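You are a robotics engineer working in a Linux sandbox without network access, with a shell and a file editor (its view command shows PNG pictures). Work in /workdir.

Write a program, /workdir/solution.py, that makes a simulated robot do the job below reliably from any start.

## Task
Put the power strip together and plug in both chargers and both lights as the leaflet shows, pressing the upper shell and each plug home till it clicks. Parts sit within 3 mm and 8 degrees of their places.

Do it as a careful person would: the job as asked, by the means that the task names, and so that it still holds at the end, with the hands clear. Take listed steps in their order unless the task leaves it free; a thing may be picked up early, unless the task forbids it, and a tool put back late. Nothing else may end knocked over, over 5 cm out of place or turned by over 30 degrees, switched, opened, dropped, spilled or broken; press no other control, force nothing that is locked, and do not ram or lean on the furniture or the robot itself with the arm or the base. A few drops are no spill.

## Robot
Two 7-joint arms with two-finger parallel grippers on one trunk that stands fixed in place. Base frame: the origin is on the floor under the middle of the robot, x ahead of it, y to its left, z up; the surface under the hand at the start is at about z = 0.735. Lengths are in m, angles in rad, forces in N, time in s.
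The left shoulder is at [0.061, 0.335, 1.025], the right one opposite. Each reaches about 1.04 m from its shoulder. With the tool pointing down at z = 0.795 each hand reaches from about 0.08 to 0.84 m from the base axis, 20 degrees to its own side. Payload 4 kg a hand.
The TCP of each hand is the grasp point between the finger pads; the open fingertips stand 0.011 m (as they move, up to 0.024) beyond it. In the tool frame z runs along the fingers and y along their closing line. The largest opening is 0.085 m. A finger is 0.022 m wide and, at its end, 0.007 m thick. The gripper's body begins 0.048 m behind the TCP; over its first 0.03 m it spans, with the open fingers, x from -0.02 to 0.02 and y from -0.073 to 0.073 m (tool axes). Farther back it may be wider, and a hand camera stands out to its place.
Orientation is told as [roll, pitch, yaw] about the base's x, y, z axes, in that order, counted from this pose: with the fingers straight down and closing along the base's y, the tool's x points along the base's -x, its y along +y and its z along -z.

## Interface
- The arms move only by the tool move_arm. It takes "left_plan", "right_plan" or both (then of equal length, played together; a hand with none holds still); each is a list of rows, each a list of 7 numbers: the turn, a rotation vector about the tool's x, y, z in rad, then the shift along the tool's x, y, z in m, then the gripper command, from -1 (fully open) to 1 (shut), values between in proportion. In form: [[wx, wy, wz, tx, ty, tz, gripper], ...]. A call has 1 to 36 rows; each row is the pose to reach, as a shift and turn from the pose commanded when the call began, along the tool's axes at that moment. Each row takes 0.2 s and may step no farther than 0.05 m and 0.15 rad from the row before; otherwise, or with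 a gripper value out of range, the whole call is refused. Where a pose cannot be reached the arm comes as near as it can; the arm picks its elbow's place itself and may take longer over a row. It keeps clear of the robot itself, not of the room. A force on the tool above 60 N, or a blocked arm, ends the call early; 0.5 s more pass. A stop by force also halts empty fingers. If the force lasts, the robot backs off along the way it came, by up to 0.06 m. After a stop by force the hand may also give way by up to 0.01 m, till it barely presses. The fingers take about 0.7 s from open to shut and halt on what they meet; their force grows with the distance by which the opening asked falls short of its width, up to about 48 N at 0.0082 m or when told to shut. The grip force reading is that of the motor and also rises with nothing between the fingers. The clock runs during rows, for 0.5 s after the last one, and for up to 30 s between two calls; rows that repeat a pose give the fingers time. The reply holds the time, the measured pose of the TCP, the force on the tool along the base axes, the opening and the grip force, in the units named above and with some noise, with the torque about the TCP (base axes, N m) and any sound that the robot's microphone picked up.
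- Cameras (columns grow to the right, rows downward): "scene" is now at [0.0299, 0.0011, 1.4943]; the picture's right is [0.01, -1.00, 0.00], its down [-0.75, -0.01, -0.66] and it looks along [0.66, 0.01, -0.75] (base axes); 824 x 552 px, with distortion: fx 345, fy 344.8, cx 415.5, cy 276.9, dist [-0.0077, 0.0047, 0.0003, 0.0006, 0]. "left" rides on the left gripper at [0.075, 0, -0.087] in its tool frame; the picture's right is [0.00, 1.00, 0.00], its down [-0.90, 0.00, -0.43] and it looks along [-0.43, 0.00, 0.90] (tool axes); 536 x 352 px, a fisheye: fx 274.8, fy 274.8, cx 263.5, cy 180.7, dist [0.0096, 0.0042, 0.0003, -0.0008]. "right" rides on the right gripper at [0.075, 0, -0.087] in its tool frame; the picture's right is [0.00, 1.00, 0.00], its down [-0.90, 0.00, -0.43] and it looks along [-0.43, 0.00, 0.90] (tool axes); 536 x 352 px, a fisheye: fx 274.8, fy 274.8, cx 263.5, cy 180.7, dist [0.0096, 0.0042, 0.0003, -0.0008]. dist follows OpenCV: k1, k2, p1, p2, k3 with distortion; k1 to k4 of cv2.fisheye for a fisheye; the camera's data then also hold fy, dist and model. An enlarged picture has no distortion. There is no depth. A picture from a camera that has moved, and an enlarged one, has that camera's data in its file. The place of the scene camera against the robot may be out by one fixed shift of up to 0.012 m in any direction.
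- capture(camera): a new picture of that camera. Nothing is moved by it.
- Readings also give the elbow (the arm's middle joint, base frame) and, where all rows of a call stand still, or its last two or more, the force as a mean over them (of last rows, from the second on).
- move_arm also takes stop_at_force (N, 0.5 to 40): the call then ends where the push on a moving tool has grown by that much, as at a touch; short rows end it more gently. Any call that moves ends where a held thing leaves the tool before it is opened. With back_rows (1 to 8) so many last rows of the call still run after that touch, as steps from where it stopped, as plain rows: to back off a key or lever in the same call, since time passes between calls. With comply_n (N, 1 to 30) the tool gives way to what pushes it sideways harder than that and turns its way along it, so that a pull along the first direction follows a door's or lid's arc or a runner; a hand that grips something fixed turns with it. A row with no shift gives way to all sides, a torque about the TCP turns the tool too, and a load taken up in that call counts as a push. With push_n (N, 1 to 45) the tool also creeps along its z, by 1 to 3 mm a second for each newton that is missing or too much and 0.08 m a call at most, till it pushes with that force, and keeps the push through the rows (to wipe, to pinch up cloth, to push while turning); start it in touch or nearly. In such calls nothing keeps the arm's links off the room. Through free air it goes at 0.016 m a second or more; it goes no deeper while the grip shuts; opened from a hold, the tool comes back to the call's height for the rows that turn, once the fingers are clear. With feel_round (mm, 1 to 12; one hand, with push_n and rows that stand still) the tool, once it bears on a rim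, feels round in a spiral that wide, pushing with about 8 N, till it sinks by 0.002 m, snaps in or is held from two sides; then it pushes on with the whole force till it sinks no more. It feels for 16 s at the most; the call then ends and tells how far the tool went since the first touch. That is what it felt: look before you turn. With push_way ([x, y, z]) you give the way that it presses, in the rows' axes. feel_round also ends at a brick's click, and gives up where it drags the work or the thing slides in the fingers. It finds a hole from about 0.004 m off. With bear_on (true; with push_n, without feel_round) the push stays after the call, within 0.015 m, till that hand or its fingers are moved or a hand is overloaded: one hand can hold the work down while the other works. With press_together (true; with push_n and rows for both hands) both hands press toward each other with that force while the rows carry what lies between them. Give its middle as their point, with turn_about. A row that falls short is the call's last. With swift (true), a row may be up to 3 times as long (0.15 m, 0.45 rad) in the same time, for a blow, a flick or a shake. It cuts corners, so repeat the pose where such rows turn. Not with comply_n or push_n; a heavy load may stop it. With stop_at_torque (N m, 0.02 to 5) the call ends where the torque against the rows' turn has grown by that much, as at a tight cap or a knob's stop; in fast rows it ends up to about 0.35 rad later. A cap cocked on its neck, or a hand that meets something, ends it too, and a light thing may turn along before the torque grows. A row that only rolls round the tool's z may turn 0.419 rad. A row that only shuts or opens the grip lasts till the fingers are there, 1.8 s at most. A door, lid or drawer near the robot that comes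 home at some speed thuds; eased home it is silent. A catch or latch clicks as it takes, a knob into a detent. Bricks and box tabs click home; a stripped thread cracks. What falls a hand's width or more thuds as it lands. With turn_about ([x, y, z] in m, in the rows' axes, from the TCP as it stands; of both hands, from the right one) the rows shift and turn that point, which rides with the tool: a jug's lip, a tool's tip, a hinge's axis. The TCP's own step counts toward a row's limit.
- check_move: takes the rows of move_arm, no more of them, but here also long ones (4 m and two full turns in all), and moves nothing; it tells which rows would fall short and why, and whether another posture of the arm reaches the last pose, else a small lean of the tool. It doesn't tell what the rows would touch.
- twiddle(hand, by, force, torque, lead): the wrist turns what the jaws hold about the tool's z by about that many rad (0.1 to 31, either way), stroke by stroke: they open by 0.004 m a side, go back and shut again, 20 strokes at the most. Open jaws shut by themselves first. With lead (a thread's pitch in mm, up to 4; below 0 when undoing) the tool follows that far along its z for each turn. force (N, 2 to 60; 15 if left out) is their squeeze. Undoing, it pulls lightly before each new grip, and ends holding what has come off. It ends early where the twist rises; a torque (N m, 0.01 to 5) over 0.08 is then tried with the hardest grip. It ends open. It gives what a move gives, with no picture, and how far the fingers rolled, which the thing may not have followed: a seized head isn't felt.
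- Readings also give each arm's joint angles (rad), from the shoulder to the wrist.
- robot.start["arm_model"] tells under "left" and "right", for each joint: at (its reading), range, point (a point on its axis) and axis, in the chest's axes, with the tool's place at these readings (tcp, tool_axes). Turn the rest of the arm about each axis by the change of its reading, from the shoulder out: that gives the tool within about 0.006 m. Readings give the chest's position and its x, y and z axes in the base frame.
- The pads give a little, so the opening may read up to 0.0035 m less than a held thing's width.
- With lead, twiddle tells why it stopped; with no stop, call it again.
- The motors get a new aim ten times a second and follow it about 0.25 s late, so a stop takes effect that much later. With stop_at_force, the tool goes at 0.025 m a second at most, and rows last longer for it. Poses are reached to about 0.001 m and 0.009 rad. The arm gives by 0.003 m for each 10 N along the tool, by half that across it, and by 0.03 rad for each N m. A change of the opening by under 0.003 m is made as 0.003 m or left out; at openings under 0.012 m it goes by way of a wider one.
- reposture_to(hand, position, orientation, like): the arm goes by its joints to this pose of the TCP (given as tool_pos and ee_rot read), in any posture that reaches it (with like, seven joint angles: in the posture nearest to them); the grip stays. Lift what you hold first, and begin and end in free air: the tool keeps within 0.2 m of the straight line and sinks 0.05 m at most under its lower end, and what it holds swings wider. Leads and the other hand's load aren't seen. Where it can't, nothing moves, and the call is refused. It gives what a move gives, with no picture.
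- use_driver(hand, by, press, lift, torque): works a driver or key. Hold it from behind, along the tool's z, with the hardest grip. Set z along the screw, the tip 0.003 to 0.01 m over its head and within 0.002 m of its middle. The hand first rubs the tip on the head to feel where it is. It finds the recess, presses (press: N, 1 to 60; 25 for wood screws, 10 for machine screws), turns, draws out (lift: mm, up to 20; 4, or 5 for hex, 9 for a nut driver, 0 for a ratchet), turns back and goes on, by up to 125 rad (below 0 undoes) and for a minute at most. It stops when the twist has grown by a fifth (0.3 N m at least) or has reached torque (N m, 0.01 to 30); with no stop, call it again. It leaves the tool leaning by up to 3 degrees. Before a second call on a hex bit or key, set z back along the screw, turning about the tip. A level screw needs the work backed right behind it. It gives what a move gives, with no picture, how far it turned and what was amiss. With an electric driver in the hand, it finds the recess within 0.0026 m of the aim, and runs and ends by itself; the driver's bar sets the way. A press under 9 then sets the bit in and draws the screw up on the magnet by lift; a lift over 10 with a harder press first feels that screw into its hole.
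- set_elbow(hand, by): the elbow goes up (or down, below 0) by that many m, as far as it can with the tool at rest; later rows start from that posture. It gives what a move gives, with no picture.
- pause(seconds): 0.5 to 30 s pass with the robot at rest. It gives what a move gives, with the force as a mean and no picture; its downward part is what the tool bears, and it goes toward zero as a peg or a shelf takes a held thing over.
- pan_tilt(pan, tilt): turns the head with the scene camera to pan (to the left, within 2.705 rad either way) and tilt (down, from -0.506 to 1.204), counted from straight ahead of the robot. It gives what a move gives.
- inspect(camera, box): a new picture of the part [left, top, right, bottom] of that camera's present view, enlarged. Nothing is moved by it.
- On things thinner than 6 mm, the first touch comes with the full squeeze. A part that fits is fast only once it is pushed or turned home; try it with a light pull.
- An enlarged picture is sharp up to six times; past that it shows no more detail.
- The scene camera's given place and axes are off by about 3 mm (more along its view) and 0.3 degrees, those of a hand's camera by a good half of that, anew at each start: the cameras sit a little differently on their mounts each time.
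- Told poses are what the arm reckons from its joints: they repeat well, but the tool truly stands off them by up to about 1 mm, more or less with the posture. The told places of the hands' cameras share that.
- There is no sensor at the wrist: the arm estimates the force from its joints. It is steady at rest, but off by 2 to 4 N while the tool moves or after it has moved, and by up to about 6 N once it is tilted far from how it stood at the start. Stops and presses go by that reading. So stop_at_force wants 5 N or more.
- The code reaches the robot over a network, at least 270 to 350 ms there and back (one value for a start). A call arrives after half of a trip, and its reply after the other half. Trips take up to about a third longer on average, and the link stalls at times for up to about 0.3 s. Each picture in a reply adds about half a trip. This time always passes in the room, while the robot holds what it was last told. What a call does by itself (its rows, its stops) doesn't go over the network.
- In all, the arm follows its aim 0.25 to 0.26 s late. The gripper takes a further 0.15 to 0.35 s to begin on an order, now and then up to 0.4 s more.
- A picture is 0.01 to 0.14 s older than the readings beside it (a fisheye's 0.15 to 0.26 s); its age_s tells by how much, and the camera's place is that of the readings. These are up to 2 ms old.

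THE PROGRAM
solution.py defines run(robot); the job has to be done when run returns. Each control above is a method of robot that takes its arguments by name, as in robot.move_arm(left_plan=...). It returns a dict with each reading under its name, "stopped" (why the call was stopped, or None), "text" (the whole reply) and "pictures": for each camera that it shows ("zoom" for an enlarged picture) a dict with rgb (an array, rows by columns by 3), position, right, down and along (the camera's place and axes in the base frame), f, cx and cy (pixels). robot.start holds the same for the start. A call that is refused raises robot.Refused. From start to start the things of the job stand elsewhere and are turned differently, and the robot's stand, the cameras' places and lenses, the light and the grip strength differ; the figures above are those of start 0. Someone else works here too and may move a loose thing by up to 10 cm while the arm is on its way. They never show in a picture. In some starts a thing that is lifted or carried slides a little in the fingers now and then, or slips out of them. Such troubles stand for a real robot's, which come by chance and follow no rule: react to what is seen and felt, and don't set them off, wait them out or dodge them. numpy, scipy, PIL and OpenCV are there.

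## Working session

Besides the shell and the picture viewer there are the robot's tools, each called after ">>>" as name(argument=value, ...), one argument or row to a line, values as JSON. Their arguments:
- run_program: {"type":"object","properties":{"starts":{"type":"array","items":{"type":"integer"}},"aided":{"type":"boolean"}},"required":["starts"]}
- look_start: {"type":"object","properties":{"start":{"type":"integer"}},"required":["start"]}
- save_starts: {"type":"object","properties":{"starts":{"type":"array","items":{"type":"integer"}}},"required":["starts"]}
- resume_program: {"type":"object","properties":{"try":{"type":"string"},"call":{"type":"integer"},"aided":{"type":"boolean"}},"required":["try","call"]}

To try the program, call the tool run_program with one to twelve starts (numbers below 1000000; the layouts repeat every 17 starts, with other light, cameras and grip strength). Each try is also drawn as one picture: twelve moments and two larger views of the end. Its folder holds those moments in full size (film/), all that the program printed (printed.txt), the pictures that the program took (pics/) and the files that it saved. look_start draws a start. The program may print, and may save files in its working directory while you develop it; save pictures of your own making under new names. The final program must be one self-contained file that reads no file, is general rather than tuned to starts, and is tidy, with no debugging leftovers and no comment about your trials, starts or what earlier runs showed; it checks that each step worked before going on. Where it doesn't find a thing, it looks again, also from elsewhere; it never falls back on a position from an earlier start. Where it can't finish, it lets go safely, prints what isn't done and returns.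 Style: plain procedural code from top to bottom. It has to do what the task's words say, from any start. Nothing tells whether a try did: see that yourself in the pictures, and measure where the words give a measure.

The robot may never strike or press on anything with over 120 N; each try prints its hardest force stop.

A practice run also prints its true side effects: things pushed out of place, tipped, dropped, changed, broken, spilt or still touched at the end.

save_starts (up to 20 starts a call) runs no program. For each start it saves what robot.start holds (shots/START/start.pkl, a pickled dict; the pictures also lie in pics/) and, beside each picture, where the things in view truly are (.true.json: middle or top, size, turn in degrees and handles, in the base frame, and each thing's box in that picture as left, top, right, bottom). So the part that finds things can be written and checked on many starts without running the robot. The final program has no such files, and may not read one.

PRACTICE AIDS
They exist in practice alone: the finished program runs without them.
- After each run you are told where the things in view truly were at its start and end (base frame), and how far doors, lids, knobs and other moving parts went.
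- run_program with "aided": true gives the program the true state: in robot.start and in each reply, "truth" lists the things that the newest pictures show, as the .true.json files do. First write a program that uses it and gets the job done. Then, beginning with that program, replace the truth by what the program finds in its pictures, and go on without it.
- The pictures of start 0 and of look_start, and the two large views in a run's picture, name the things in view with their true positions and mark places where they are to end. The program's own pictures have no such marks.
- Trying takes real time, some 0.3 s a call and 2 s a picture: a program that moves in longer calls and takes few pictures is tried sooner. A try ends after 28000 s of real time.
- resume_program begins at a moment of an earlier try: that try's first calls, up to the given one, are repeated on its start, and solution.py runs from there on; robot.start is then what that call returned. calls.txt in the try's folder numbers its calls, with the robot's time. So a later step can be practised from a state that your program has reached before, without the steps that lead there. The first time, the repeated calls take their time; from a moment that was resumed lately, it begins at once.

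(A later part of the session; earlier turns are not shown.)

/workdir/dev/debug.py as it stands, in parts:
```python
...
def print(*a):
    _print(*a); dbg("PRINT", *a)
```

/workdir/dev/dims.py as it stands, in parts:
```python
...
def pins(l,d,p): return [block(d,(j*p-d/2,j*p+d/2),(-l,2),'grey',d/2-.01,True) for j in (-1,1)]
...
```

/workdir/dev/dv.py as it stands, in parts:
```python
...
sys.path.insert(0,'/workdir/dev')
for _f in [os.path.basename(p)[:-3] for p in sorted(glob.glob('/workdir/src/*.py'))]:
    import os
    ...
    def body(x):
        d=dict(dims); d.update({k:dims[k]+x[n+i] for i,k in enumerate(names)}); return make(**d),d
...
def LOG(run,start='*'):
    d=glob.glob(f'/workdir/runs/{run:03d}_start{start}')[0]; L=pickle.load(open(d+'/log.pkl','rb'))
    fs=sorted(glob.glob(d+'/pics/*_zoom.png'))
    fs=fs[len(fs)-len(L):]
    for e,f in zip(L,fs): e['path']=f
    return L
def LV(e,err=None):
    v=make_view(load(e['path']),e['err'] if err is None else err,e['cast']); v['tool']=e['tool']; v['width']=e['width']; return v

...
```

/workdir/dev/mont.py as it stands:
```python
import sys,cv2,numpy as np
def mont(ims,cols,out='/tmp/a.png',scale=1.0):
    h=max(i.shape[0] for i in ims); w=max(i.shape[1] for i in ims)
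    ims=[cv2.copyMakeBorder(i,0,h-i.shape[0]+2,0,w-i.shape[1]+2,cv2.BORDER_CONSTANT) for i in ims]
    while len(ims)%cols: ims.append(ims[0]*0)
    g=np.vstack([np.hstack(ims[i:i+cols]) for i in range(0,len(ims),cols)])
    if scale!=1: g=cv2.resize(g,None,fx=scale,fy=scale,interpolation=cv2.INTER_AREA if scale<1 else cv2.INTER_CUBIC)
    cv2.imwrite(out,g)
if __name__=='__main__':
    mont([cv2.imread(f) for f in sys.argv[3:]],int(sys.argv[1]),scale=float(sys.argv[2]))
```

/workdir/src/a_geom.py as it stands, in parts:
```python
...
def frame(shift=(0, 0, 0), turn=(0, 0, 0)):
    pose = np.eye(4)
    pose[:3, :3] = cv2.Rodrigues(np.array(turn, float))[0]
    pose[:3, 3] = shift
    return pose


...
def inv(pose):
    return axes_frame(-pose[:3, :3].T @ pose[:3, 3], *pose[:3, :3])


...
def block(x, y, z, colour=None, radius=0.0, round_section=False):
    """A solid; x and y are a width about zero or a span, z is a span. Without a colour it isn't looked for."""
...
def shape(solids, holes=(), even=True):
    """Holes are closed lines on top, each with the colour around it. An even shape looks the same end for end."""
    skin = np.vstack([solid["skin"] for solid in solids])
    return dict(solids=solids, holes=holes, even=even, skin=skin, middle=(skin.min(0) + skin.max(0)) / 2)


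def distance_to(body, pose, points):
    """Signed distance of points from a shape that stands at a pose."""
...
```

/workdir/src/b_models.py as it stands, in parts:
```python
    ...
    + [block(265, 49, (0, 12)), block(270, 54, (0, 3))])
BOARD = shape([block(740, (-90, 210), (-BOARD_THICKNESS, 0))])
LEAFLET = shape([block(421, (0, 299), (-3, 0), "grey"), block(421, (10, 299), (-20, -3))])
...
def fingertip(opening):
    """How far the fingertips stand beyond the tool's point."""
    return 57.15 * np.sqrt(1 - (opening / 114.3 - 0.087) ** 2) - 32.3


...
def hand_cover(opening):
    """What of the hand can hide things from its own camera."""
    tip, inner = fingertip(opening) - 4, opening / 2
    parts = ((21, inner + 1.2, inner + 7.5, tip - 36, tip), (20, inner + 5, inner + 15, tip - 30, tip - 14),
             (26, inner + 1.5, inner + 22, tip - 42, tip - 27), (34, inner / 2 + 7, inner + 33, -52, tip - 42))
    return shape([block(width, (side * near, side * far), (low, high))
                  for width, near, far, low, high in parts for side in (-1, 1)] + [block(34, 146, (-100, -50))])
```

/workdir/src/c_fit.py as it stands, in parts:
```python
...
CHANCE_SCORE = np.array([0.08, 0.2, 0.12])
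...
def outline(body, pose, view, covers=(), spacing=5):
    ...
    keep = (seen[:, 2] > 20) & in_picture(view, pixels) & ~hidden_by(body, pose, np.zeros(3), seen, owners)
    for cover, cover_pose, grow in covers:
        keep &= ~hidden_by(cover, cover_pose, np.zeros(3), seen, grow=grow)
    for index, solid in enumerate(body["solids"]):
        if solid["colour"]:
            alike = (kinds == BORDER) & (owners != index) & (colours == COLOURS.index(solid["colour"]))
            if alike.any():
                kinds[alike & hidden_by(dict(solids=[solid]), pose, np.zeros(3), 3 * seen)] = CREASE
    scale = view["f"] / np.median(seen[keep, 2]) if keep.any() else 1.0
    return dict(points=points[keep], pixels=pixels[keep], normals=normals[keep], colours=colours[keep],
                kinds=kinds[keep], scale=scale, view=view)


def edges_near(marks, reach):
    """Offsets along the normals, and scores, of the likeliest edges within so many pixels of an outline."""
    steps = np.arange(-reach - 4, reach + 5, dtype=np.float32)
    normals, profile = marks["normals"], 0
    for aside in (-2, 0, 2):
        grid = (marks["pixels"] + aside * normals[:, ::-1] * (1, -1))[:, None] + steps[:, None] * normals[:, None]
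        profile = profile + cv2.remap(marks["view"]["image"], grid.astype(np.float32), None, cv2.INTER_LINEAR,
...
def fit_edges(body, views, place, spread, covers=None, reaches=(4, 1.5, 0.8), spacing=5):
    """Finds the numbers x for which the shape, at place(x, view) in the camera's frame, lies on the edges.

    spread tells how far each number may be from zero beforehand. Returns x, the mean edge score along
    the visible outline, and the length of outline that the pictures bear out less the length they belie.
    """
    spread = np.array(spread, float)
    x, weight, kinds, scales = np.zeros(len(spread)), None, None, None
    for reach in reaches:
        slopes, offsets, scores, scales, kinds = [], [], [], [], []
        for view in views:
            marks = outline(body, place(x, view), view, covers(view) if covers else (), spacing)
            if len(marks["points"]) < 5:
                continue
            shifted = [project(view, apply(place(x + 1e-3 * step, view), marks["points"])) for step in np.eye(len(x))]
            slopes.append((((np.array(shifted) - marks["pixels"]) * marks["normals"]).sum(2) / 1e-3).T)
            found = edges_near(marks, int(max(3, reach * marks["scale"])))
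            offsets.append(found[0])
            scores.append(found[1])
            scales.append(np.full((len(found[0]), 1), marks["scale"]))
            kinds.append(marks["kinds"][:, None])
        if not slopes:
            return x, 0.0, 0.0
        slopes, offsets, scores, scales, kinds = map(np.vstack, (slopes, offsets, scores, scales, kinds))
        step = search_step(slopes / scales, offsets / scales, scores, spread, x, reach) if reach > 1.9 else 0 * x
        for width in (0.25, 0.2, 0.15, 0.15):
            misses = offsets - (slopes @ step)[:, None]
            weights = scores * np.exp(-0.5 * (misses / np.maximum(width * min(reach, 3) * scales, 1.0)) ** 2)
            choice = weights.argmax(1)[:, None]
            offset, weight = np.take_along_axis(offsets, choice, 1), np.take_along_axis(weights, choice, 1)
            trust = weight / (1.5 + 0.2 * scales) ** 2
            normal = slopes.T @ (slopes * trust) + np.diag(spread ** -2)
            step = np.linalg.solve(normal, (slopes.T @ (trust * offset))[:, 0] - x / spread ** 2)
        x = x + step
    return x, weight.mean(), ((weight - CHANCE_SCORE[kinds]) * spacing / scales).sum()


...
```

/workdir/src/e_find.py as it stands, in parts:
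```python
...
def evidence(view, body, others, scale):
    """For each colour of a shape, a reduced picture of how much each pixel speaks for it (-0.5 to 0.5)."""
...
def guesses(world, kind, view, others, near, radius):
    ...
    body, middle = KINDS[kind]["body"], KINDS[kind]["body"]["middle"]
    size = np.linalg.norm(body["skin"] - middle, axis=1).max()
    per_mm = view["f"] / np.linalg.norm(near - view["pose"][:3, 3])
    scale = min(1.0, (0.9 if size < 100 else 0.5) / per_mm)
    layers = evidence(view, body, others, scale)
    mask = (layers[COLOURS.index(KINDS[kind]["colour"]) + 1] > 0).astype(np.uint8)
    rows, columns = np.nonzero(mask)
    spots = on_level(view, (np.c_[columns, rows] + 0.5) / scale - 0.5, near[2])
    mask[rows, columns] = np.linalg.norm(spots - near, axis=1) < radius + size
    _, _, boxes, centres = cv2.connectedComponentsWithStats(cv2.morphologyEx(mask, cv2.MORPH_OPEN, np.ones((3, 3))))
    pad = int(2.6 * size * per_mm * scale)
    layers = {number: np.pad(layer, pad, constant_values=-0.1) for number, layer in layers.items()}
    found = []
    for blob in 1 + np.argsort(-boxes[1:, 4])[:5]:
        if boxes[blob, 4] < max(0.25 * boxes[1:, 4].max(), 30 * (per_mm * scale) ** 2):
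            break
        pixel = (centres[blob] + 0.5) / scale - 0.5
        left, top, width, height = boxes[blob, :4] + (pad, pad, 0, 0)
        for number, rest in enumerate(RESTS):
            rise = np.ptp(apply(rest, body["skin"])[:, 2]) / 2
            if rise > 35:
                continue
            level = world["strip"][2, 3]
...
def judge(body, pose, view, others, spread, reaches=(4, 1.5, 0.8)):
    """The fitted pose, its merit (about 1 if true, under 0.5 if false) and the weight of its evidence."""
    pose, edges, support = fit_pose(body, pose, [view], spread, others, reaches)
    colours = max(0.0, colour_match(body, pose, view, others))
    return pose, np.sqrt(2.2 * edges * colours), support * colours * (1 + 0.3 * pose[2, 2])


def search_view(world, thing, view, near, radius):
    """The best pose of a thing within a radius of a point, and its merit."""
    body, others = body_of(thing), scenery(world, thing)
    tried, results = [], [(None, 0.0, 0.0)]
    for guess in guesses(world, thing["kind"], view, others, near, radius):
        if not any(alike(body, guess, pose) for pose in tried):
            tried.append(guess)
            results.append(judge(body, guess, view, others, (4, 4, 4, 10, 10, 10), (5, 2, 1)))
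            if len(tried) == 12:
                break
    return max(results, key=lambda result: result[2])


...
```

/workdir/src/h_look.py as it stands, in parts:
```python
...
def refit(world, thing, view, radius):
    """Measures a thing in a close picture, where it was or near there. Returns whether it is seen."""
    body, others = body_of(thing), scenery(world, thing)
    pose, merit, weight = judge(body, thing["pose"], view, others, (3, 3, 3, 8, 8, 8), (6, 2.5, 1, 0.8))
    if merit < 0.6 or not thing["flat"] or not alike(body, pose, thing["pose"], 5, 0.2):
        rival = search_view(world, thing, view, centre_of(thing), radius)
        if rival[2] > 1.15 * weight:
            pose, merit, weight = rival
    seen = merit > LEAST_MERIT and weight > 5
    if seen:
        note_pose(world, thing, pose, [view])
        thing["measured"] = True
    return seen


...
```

View /tmp/a.png

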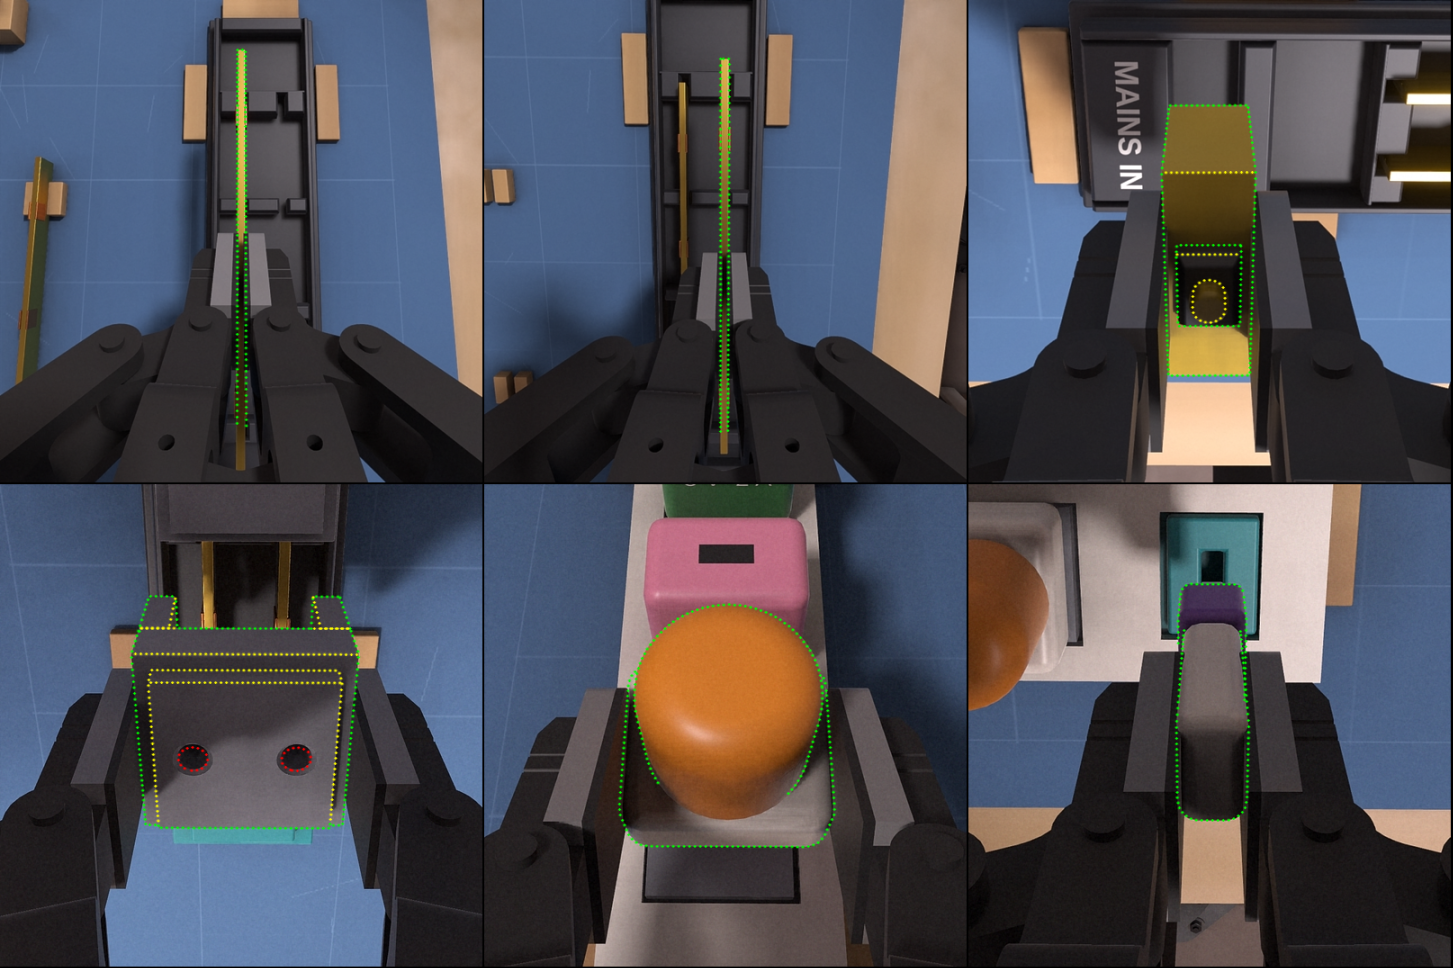

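```bash
cd /workdir && cat > /tmp/palm.py <<'EOF'
exec(open('/workdir/dev/dv.py').read())
L=LOG(13,0)
def ray(i,u,v_):
    e=L[i]; v=LV(e); T=inv(e['tool'])@v['pose']
    r=T[:3,:3]@np.r_[(np.array([u,v_])-v['centre'])/v['f'],1]
    print(i,T[:3,3],np.degrees(np.arctan2(-r[0],r[2])).round(1),'z at x=20,11',[(T[2,3]+r[2]*(x-T[0,3])/r[0]).round(1) for x in (20,11)], 'tip',fingertip(e['width']).round(1))
ray(10,268,468/.9); ray(14,268,465/.9); ray(42,(728-484)/.9,(928-484)/.9)
print('pad tips')
ray(10,250,233/.9); ray(14,(710-484)/.9,253/.9); ray(18,(1146-968)/.9,192/.9); ray(38,118/.9,(669-484)/.9); ray(55,(603-484)/.9,(689-484)/.9)
EOF
python3 /tmp/palm.py
```

```text
10 [ 74.35  -0.37 -88.5 ] 59.8 z at x=20,11 [np.float64(-56.9), np.float64(-51.7)] tip 24.7
14 [ 74.59  -0.32 -88.33] 59.5 z at x=20,11 [np.float64(-56.2), np.float64(-50.9)] tip 24.7
42 [ 74.35  -0.32 -88.65] 59.2 z at x=20,11 [np.float64(-56.2), np.float64(-50.9)] tip 20.4
pad tips
10 [ 74.35  -0.37 -88.5 ] 30.6 z at x=20,11 [np.float64(3.4), np.float64(18.6)] tip 24.7
14 [ 74.59  -0.32 -88.33] 30.7 z at x=20,11 [np.float64(3.5), np.float64(18.7)] tip 24.7
18 [ 74.15   0.12 -88.15] 30.6 z at x=20,11 [np.float64(3.3), np.float64(18.4)] tip 24.8
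38 [ 75.05  -0.52 -90.4 ] 30.7 z at x=20,11 [np.float64(2.3), np.float64(17.4)] tip 22.8
55 [ 74.78  -0.8  -90.28] 30.6 z at x=20,11 [np.float64(2.5), np.float64(17.8)] tip 23.3
```

```bash
cd /workdir && sed -i 's/\[block(34, 146, (-100, -50))\]/[block(34, 146, (-100, -54))]/' src/b_models.py && python3 dev/replay.py look_at_load 13:0:10,14 13:8:10,14
```

```text
13:0:10 contact bar err [-0.8 1.3 0.4] tilt 0/0 | d[0. -0.2 -0.5] r[0 0 0] 0.48/78 | d[-1.5 -0.2 -5.1] r[0 2 0] 0.51/88
13:0:14 contact bar err [-0.7 1.6 0.1] tilt 0/0 | d[0.4 -0.4 -1. ] r[0 0 0] 0.52/92 | d[-0.8 -0.4 -2.7] r[0 -3 0] 0.52/95
13:8:10 contact bar err [-0.1 0.5 0.1] tilt 0/0 | d[-0.1 -0.1 -0.4] r[0 0 0] 0.50/84 | d[-0.2 0.1 -6.3] r[0 1 0] 0.50/86
13:8:14 contact bar err [0.2 0.6 -0.2] tilt 0/1 | d[0.2 -0.2 -0.3] r[0 0 0] 0.54/95 | d[-0.9 -0.2 -3.4] r[0 -4 0] 0.56/103
```

```bash
cd /workdir && cat > dev/sub.py <<'EOF'
def sub(f,a,b,n=1):
    f='/workdir/src/'+f+'.py' if '/' not in f else f
    s=open(f).read(); assert s.count(a)>=1,(f,a); assert n==0 or s.count(a)==n,(f,a,s.count(a)); open(f,'w').write(s.replace(a,b))
def redef(f,name,text):
    import re
    f='/workdir/src/'+f+'.py'; s=open(f).read()
    m=re.search(r'^def '+name+r'\(.*?(?=\n\n\n|\n*\Z)',s,re.S|re.M); assert m,(f,name)
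    open(f,'w').write(s[:m.start()]+text.strip('\n')+s[m.end():])
EOF
(time python3 dev/t_find.py q 0 1 2 3 4 5 6 7 8 > /tmp/f_before_a.txt) 2>&1 | grep real &
python3 dev/t_find.py q 9 10 11 12 13 14 15 16 > /tmp/f_before_b.txt; wait; cat /tmp/f_before_a.txt /tmp/f_before_b.txt
```

```text
real	1m29.983s
0 cam 0.54 overload breaker m 0.44 s 19 e [ 3.  2. -1.] tilt 0/0 | pink charger m 0.89 s 52 e [ 6. -3. -7.] tilt 77/76 | TOP pink charger m 0.87 s 50 e [ 4. -2. -7.] tilt 80/76
1 cam 0.54 TOP green charger m 0.46 s 8 e [  2. -11.  -0.] tilt 93/90
2 cam 0.55 
3 cam 0.53 TOP socket insert m 0.67 s 81 e [-3.  0.  3.] tilt 5/15
4 cam 0.55 TOP green charger m 0.78 s 40 e [ 3. -2. -4.] tilt 81/78 | TOP pink charger m 0.69 s 24 e [ 4. -0. -6.] tilt 93/99
5 cam 0.5 
6 cam 0.54 pink charger m 0.55 s 11 e [-2. -9. -3.] tilt 94/75 | TOP pink charger m 0.61 s 17 e [-3. -8. -3.] tilt 91/75
7 cam 0.54 socket insert m 0.87 s 178 e [ 6. -2. -5.] tilt 15/15 | TOP night light m 0.54 s 18 e [-1.  0.  1.] tilt 90/90 | TOP socket insert m 0.87 s 176 e [ 3. -2. -3.] tilt 14/15
8 cam 0.56 
9 cam 0.54 night light m 0.83 s 52 e [ 8. -2. -8.] tilt 89/90
10 cam 0.56 night light m 0.95 s 62 e [ 8. -4. -8.] tilt 98/99 | TOP night light m 0.90 s 53 e [ 3. -2. -5.] tilt 98/99
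11 cam 0.55 contact bar m 0.66 s 57 e [ -1. -29.   1.] tilt 4/0
12 cam 0.5 
13 cam 0.52 contact bar m 0.58 s 43 e [ -1. -29.   1.] tilt 4/0 | contact bar m 0.59 s 45 e [ -1. -29.   1.] tilt 4/0
14 cam 0.54 pink charger m 0.74 s 28 e [17.  8. -8.] tilt 83/101 | contact bar m 0.59 s 43 e [ -2. -29.   2.] tilt 4/0 | TOP pink charger m 0.82 s 39 e [ 5. -0. -7.] tilt 97/101 | TOP socket insert m 0.52 s 8 e [ 8. -2.  6.] tilt 95/0
15 cam 0.55 
16 cam 0.56 overload breaker m 0.42 s 17 e [ 3.  1. -1.] tilt 0/0 | TOP pink charger m 0.39 s 5 e [-5.  1.  6.] tilt 90/90
```

```bash
cd /workdir && python3 - <<'EOF'
exec(open('dev/sub.py').read())
sub('c_fit','''    scale = view["f"] / np.median(seen[keep, 2]) if keep.any() else 1.0
    return dict(points=points[keep], pixels=pixels[keep], normals=normals[keep], colours=colours[keep],
                kinds=kinds[keep], scale=scale, view=view)
''','''    scale = view["f"] / np.median(seen[keep, 2]) if keep.any() else 1.0
    return dict(points=points[keep], pixels=pixels[keep], normals=normals[keep], colours=colours[keep],
                kinds=kinds[keep], scale=scale, view=view)


def rarity(normals):
    """Weights that let the few points on a long thing's ends count beside the many on its sides."""
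    some = normals[::1 + len(normals) // 300]
    weights = np.maximum(((normals @ some.T) ** 4).mean(1, keepdims=True), 0.03) ** -0.7
    return weights / weights.mean()
''')
sub('c_fit','''    x, weight, kinds, scales = np.zeros(len(spread)), None, None, None
    for reach in reaches:
        slopes, offsets, scores, scales, kinds = [], [], [], [], []
''','''    x = np.zeros(len(spread))
    for reach in reaches:
        slopes, offsets, scores, scales, chances = [], [], [], [], []
''')
sub('c_fit','''            offsets.append(found[0])
            scores.append(found[1])
            scales.append(np.full((len(found[0]), 1), marks["scale"]))
            kinds.append(marks["kinds"][:, None])
''','''            shares = rarity(marks["normals"])
            offsets.append(found[0])
            scores.append(shares * found[1])
            scales.append(np.full(shares.shape, marks["scale"]))
            chances.append(shares * CHANCE_SCORE[marks["kinds"], None])
''')
sub('c_fit','''        slopes, offsets, scores, scales, kinds = map(np.vstack, (slopes, offsets, scores, scales, kinds))''','''        slopes, offsets, scores, scales, chances = map(np.vstack, (slopes, offsets, scores, scales, chances))''')
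sub('c_fit','((weight - CHANCE_SCORE[kinds]) * spacing / scales).sum()','((weight - chances) * spacing / scales).sum()')
sub('b_models','BOARD = shape(','TABLE_TOP = shape([block(1100, (-120, 260), (-100, 100))])\nBOARD = shape(')
sub('e_find','''    mask[rows, columns] = np.linalg.norm(spots - near, axis=1) < radius + size
''','''    mask[rows, columns] = ((np.linalg.norm(spots - near, axis=1) < radius + size)
                           & (distance_to(TABLE_TOP, world["strip"], spots) < 0))
''')
sub('e_find','max(0.25 * boxes[1:, 4].max(), 30','max(0.15 * boxes[1:, 4].max(), 30')
sub('e_find','''def search_view(''','''def judge_both_ways(body, pose, view, others, spread, reaches):
    """The better of a pose and the same turned head over heels, which may differ by no more than the pins."""
    middle = body["solids"][0]["middle"]
    first = judge(body, pose, view, others, spread, reaches)
    second = judge(body, first[0] @ frame(middle, (np.pi, 0, 0)) @ frame(-middle), view, others, spread, reaches)
    return second if second[2] > 1.1 * max(first[2], 0) else first


def search_view(''')
sub('e_find','''    return max(results, key=lambda result: result[2])
''','''    best = max(results, key=lambda result: result[2])
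    if best[0] is not None:
        results.append(judge_both_ways(body, best[0], view, others, (4, 4, 6, 10, 10, 10), (5, 2, 1)))
    return max(results, key=lambda result: result[2])
''')
sub('e_find','''    """The best pose of a thing within a radius of a point, and its merit."""''','''    """The best pose of a thing within a radius of a point, its merit and the weight of its evidence."""''')
sub('h_look','''    pose, merit, weight = judge(body, thing["pose"], view, others, (3, 3, 3, 8, 8, 8), (6, 2.5, 1, 0.8))''','''    pose, merit, weight = judge_both_ways(body, thing["pose"], view, others, (3, 3, 3, 8, 8, 8), (6, 2.5, 1, 0.8))''')
EOF
python3 dev/replay.py look_at_load 13:0 13:8:10,14
python3 dev/t_find.py q 0 1 2 3 4 5 6 7 8 > /tmp/f_a.txt &
python3 dev/t_find.py q 9 10 11 12 13 14 15 16 > /tmp/f_b.txt; wait; cat /tmp/f_a.txt /tmp/f_b.txt
```

```text
13:0:10 contact bar err [-0.8 1.3 0.5] tilt 0/0 | d[0.1 -0.2 -0.4] r[0 0 0] 0.48/80 | d[-1.3 -0.2 -4.7] r[0 2 0] 0.51/88
13:0:14 contact bar err [-0.7 1.6 0. ] tilt 1/0 | d[0.4 -0.4 -1.1] r[0 0 0] 0.55/101 | d[-0.7 -0.4 -3.2] r[0 -2 0] 0.57/107
13:0:18 overload breaker err [-2. 0.4 0.9] tilt 0/0 | d[0.9 -0.2 0. ] r[0 0 0] 0.34/35 | d[0.9 -0.2 0. ] r[0 0 0] 0.34/35
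13:0:22 rocker module err [-0.5 1. 1. ] tilt 0/0 | d[-0.1 -0.2 0.6] r[0 0 0] 0.36/42 | d[-0.1 -0.2 0.7] r[0 0 0] 0.37/42
13:0:26 charging module err [-0.4 1.7 0.4] tilt 0/0 | d[0.4 -0.5 -0.2] r[0 0 0] 0.39/86 | d[0.4 -0.5 -0.2] r[0 0 0] 0.39/87
13:0:30 socket insert err [-1.1 1. 0.4] tilt 0/0 | d[0.4 -0.2 -0.3] r[0 0 0] 0.38/111 | d[0.4 -0.2 -0.3] r[0 0 0] 0.38/111
13:0:34 socket insert err [-0.5 0.9 0.1] tilt 0/0 | d[0.5 -0.1 0.3] r[0 0 0] 0.38/107 | d[0.5 -0.1 0.3] r[0 0 0] 0.38/107
13:0:38 socket insert err [-0.7 -1.6 0.7] tilt 1/0 | d[0.1 0.1 0.1] r[0 1 0] 0.31/71 | d[0.1 0.1 0.1] r[0 1 0] 0.31/70
13:0:42 upper shell err [-0.2 1. 0.3] tilt 0/0 | d[0.5 -0.3 0.2] r[0 0 0] 0.65/403 | d[0.5 -0.3 0.2] r[0 0 0] 0.65/402
13:0:45 green charger err [-1.6 0.1 -0.8] tilt 89/90 | d[0.6 0. -0.5] r[0 -1 0] 0.51/70 | d[0.7 0. -0.8] r[0 -2 0] 0.52/72
13:0:47 green charger err [-1.1 0. -0.9] tilt 0/1 | d[0.4 -0.2 0.3] r[0 0 0] 0.48/48 | d[0.4 -0.2 0.3] r[0 0 0] 0.48/48
13:0:52 pink charger err [-1.2 0.3 -1.3] tilt 1/1 | d[-0. -0.2 -0. ] r[0 1 0] 0.53/51 | d[-0. -0.2 -0. ] r[0 1 0] 0.52/51
13:0:55 night light err [-0.3 -0.4 0.4] tilt 1/0 | d[0.4 -0.1 0.6] r[0 0 0] 0.37/29 | d[0.4 -0.1 0.7] r[0 0 0] 0.37/29
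13:0:58 stick lamp err [-1.3 0.1 -0.4] tilt 0/0 | d[0.4 -0.3 -0.9] r[0 0 0] 0.44/25 | d[1.2 -0.3 -2.5] r[0 1 0] 0.46/28
13:8:10 contact bar err [-0.1 0.6 0.2] tilt 0/0 | d[-0.1 -0.1 -0.4] r[0 0 0] 0.52/91 | d[-1.9 0.1 -6.3] r[0 3 0] 0.52/93
13:8:14 contact bar err [0.2 0.7 -0.1] tilt 0/1 | d[0.2 -0.2 -0.2] r[0 0 0] 0.55/98 | d[-0.8 -0.2 -3.1] r[0 -4 0] 0.57/106
0 cam 0.54 overload breaker m 0.44 s 19 e [ 3.  2. -0.] tilt 0/0 | pink charger m 0.95 s 60 e [ 6. -3. -8.] tilt 75/76 | TOP pink charger m 0.92 s 59 e [ 4. -2. -7.] tilt 78/76
1 cam 0.54 TOP green charger m 0.46 s 8 e [  2. -11.  -0.] tilt 94/90
2 cam 0.55 TOP night light m 0.73 s 25 e [4. 1. 4.] tilt 86/90
3 cam 0.53 
4 cam 0.55 green charger m 0.91 s 61 e [ 5. -2. -5.] tilt 78/78 | TOP green charger m 0.80 s 42 e [ 3. -2. -4.] tilt 79/78 | TOP pink charger m 0.75 s 31 e [ 5. -1. -5.] tilt 98/99
5 cam 0.5 
6 cam 0.54 pink charger m 0.61 s 16 e [-0.  6. -4.] tilt 83/75 | TOP pink charger m 0.61 s 16 e [-2. -8. -4.] tilt 91/75
7 cam 0.54 socket insert m 0.89 s 190 e [ 6. -2. -5.] tilt 15/15 | TOP night light m 0.55 s 19 e [-1.  1.  1.] tilt 90/90 | TOP socket insert m 0.88 s 182 e [ 3. -2. -3.] tilt 14/15
8 cam 0.56 
9 cam 0.54 night light m 0.86 s 55 e [ 8. -2. -8.] tilt 91/90
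10 cam 0.56 night light m 0.97 s 64 e [ 7. -3. -7.] tilt 99/99
11 cam 0.55 
12 cam 0.5 
13 cam 0.52 
14 cam 0.54 pink charger m 0.86 s 44 e [ 7. -3. -7.] tilt 100/101 | TOP pink charger m 0.86 s 43 e [ 3.  0. -4.] tilt 100/101 | TOP socket insert m 0.37 s 4 e [ 9. -3.  6.] tilt 90/0
15 cam 0.55 
16 cam 0.56 overload breaker m 0.44 s 19 e [ 3.  1. -1.] tilt 0/0 | TOP pink charger m 0.41 s 6 e [ 0. -4. -2.] tilt 87/90
```

```bash
cd /workdir && python3 dev/replay.py look_closely 13:0 13:8 | cut -c1-120; python3 dev/replay.py look_closely 13:0:44,46,49,50,51,54 > /dev/null
```

```text
13:0:9 contact bar err [-1. -0.1 -0.2] tilt 0/0 True 4 fits 0.1s
13:0:13 contact bar err [-0.7 0.2 -0.1] tilt 0/0 True 4 fits 0.1s
13:0:17 overload breaker err [-1.6 -0.2 1.2] tilt 0/0 True 9 fits 0.7s
13:0:21 rocker module err [-0.7 0.9 0.6] tilt 0/0 True 4 fits 0.2s
13:0:25 charging module err [-0.5 0.5 0.4] tilt 0/0 True 4 fits 0.2s
13:0:29 socket insert err [-0.6 0. 0.3] tilt 0/0 True 4 fits 0.3s
13:0:33 socket insert err [-0.7 0. 0.3] tilt 0/0 True 4 fits 0.3s
13:0:37 socket insert err [-1. -1.4 0.2] tilt 0/0 True 4 fits 0.3s
13:0:41 upper shell err [-1.4 0. 0. ] tilt 0/0 True 4 fits 0.2s
13:0:44 green charger err [-1.1 -0.2 0.1] tilt 90/90 True 18 fits 0.9s
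13:0:46 green charger err [0.7 -0.1 -0.1] tilt 90/90 True 4 fits 0.2s
13:0:49 pink charger err [-1.8 0.1 -0.3] tilt 77/76 False 16 fits 1.1s
13:0:50 pink charger err [-1. -0.1 -0.7] tilt 76/76 False 16 fits 1.0s
13:0:51 pink charger err [-1.1 -0.6 -0.4] tilt 76/76 False 16 fits 1.0s
13:0:54 night light err [-0.5 0.9 0.4] tilt 90/90 True 4 fits 0.2s
13:0:57 stick lamp err [-1.1 -0.2 0.4] tilt 0/0 True 9 fits 0.4s
13:8:9 contact bar err [0. 0.2 -0.2] tilt 0/0 True 4 fits 0.1s
13:8:13 contact bar err [-0.2 0.3 -0.1] tilt 0/0 True 4 fits 0.1s
13:8:17 overload breaker err [-0.5 0.1 1.1] tilt 0/0 True 9 fits 0.7s
13:8:21 rocker module err [0.1 0.8 0.5] tilt 0/0 True 4 fits 0.2s
13:8:25 charging module err [0.1 0.8 0.4] tilt 0/0 True 4 fits 0.2s
13:8:29 socket insert err [-0. 0.5 0.2] tilt 0/0 True 4 fits 0.3s
13:8:32 socket insert err [0.1 0.6 0.3] tilt 0/0 True 4 fits 0.3s
13:8:36 socket insert err [0.1 0.5 0.3] tilt 0/0 True 4 fits 0.3s
13:8:40 socket insert err [-0.3 -0.5 0.5] tilt 0/0 True 4 fits 0.3s
13:8:44 upper shell err [-0.5 0.3 -0.4] tilt 0/0 True 4 fits 0.2s
13:8:47 green charger err [0.1 0.3 0.1] tilt 90/90 True 4 fits 0.2s
13:8:50 pink charger err [-0.4 0.4 0.2] tilt 90/90 True 4 fits 0.2s
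13:8:52 pink charger err [-0.7 0.6 0.2] tilt 90/90 True 4 fits 0.2s
13:8:55 TROUBLE the night light isn't where it was ['d[ 0.  -1.9  0.3] r[1 0 0] 0.01/-34', 'd[ 1.3 -0.1 -0.8] r[-1 -6 -1
13:8:58 TROUBLE the night light isn't where it was ['d[-3.7  1.  -1.1] r[0 0 1] 0.01/-32', 'd[ 0.1  1.2 -0. ] r[0 4 0] 0
13:8:61 TROUBLE the night light isn't where it was ['d[1.1 2.9 0. ] r[0 0 2] 0.00/-32', 'd[-0.  -3.  -0.9] r[1 1 2] 0.04
```

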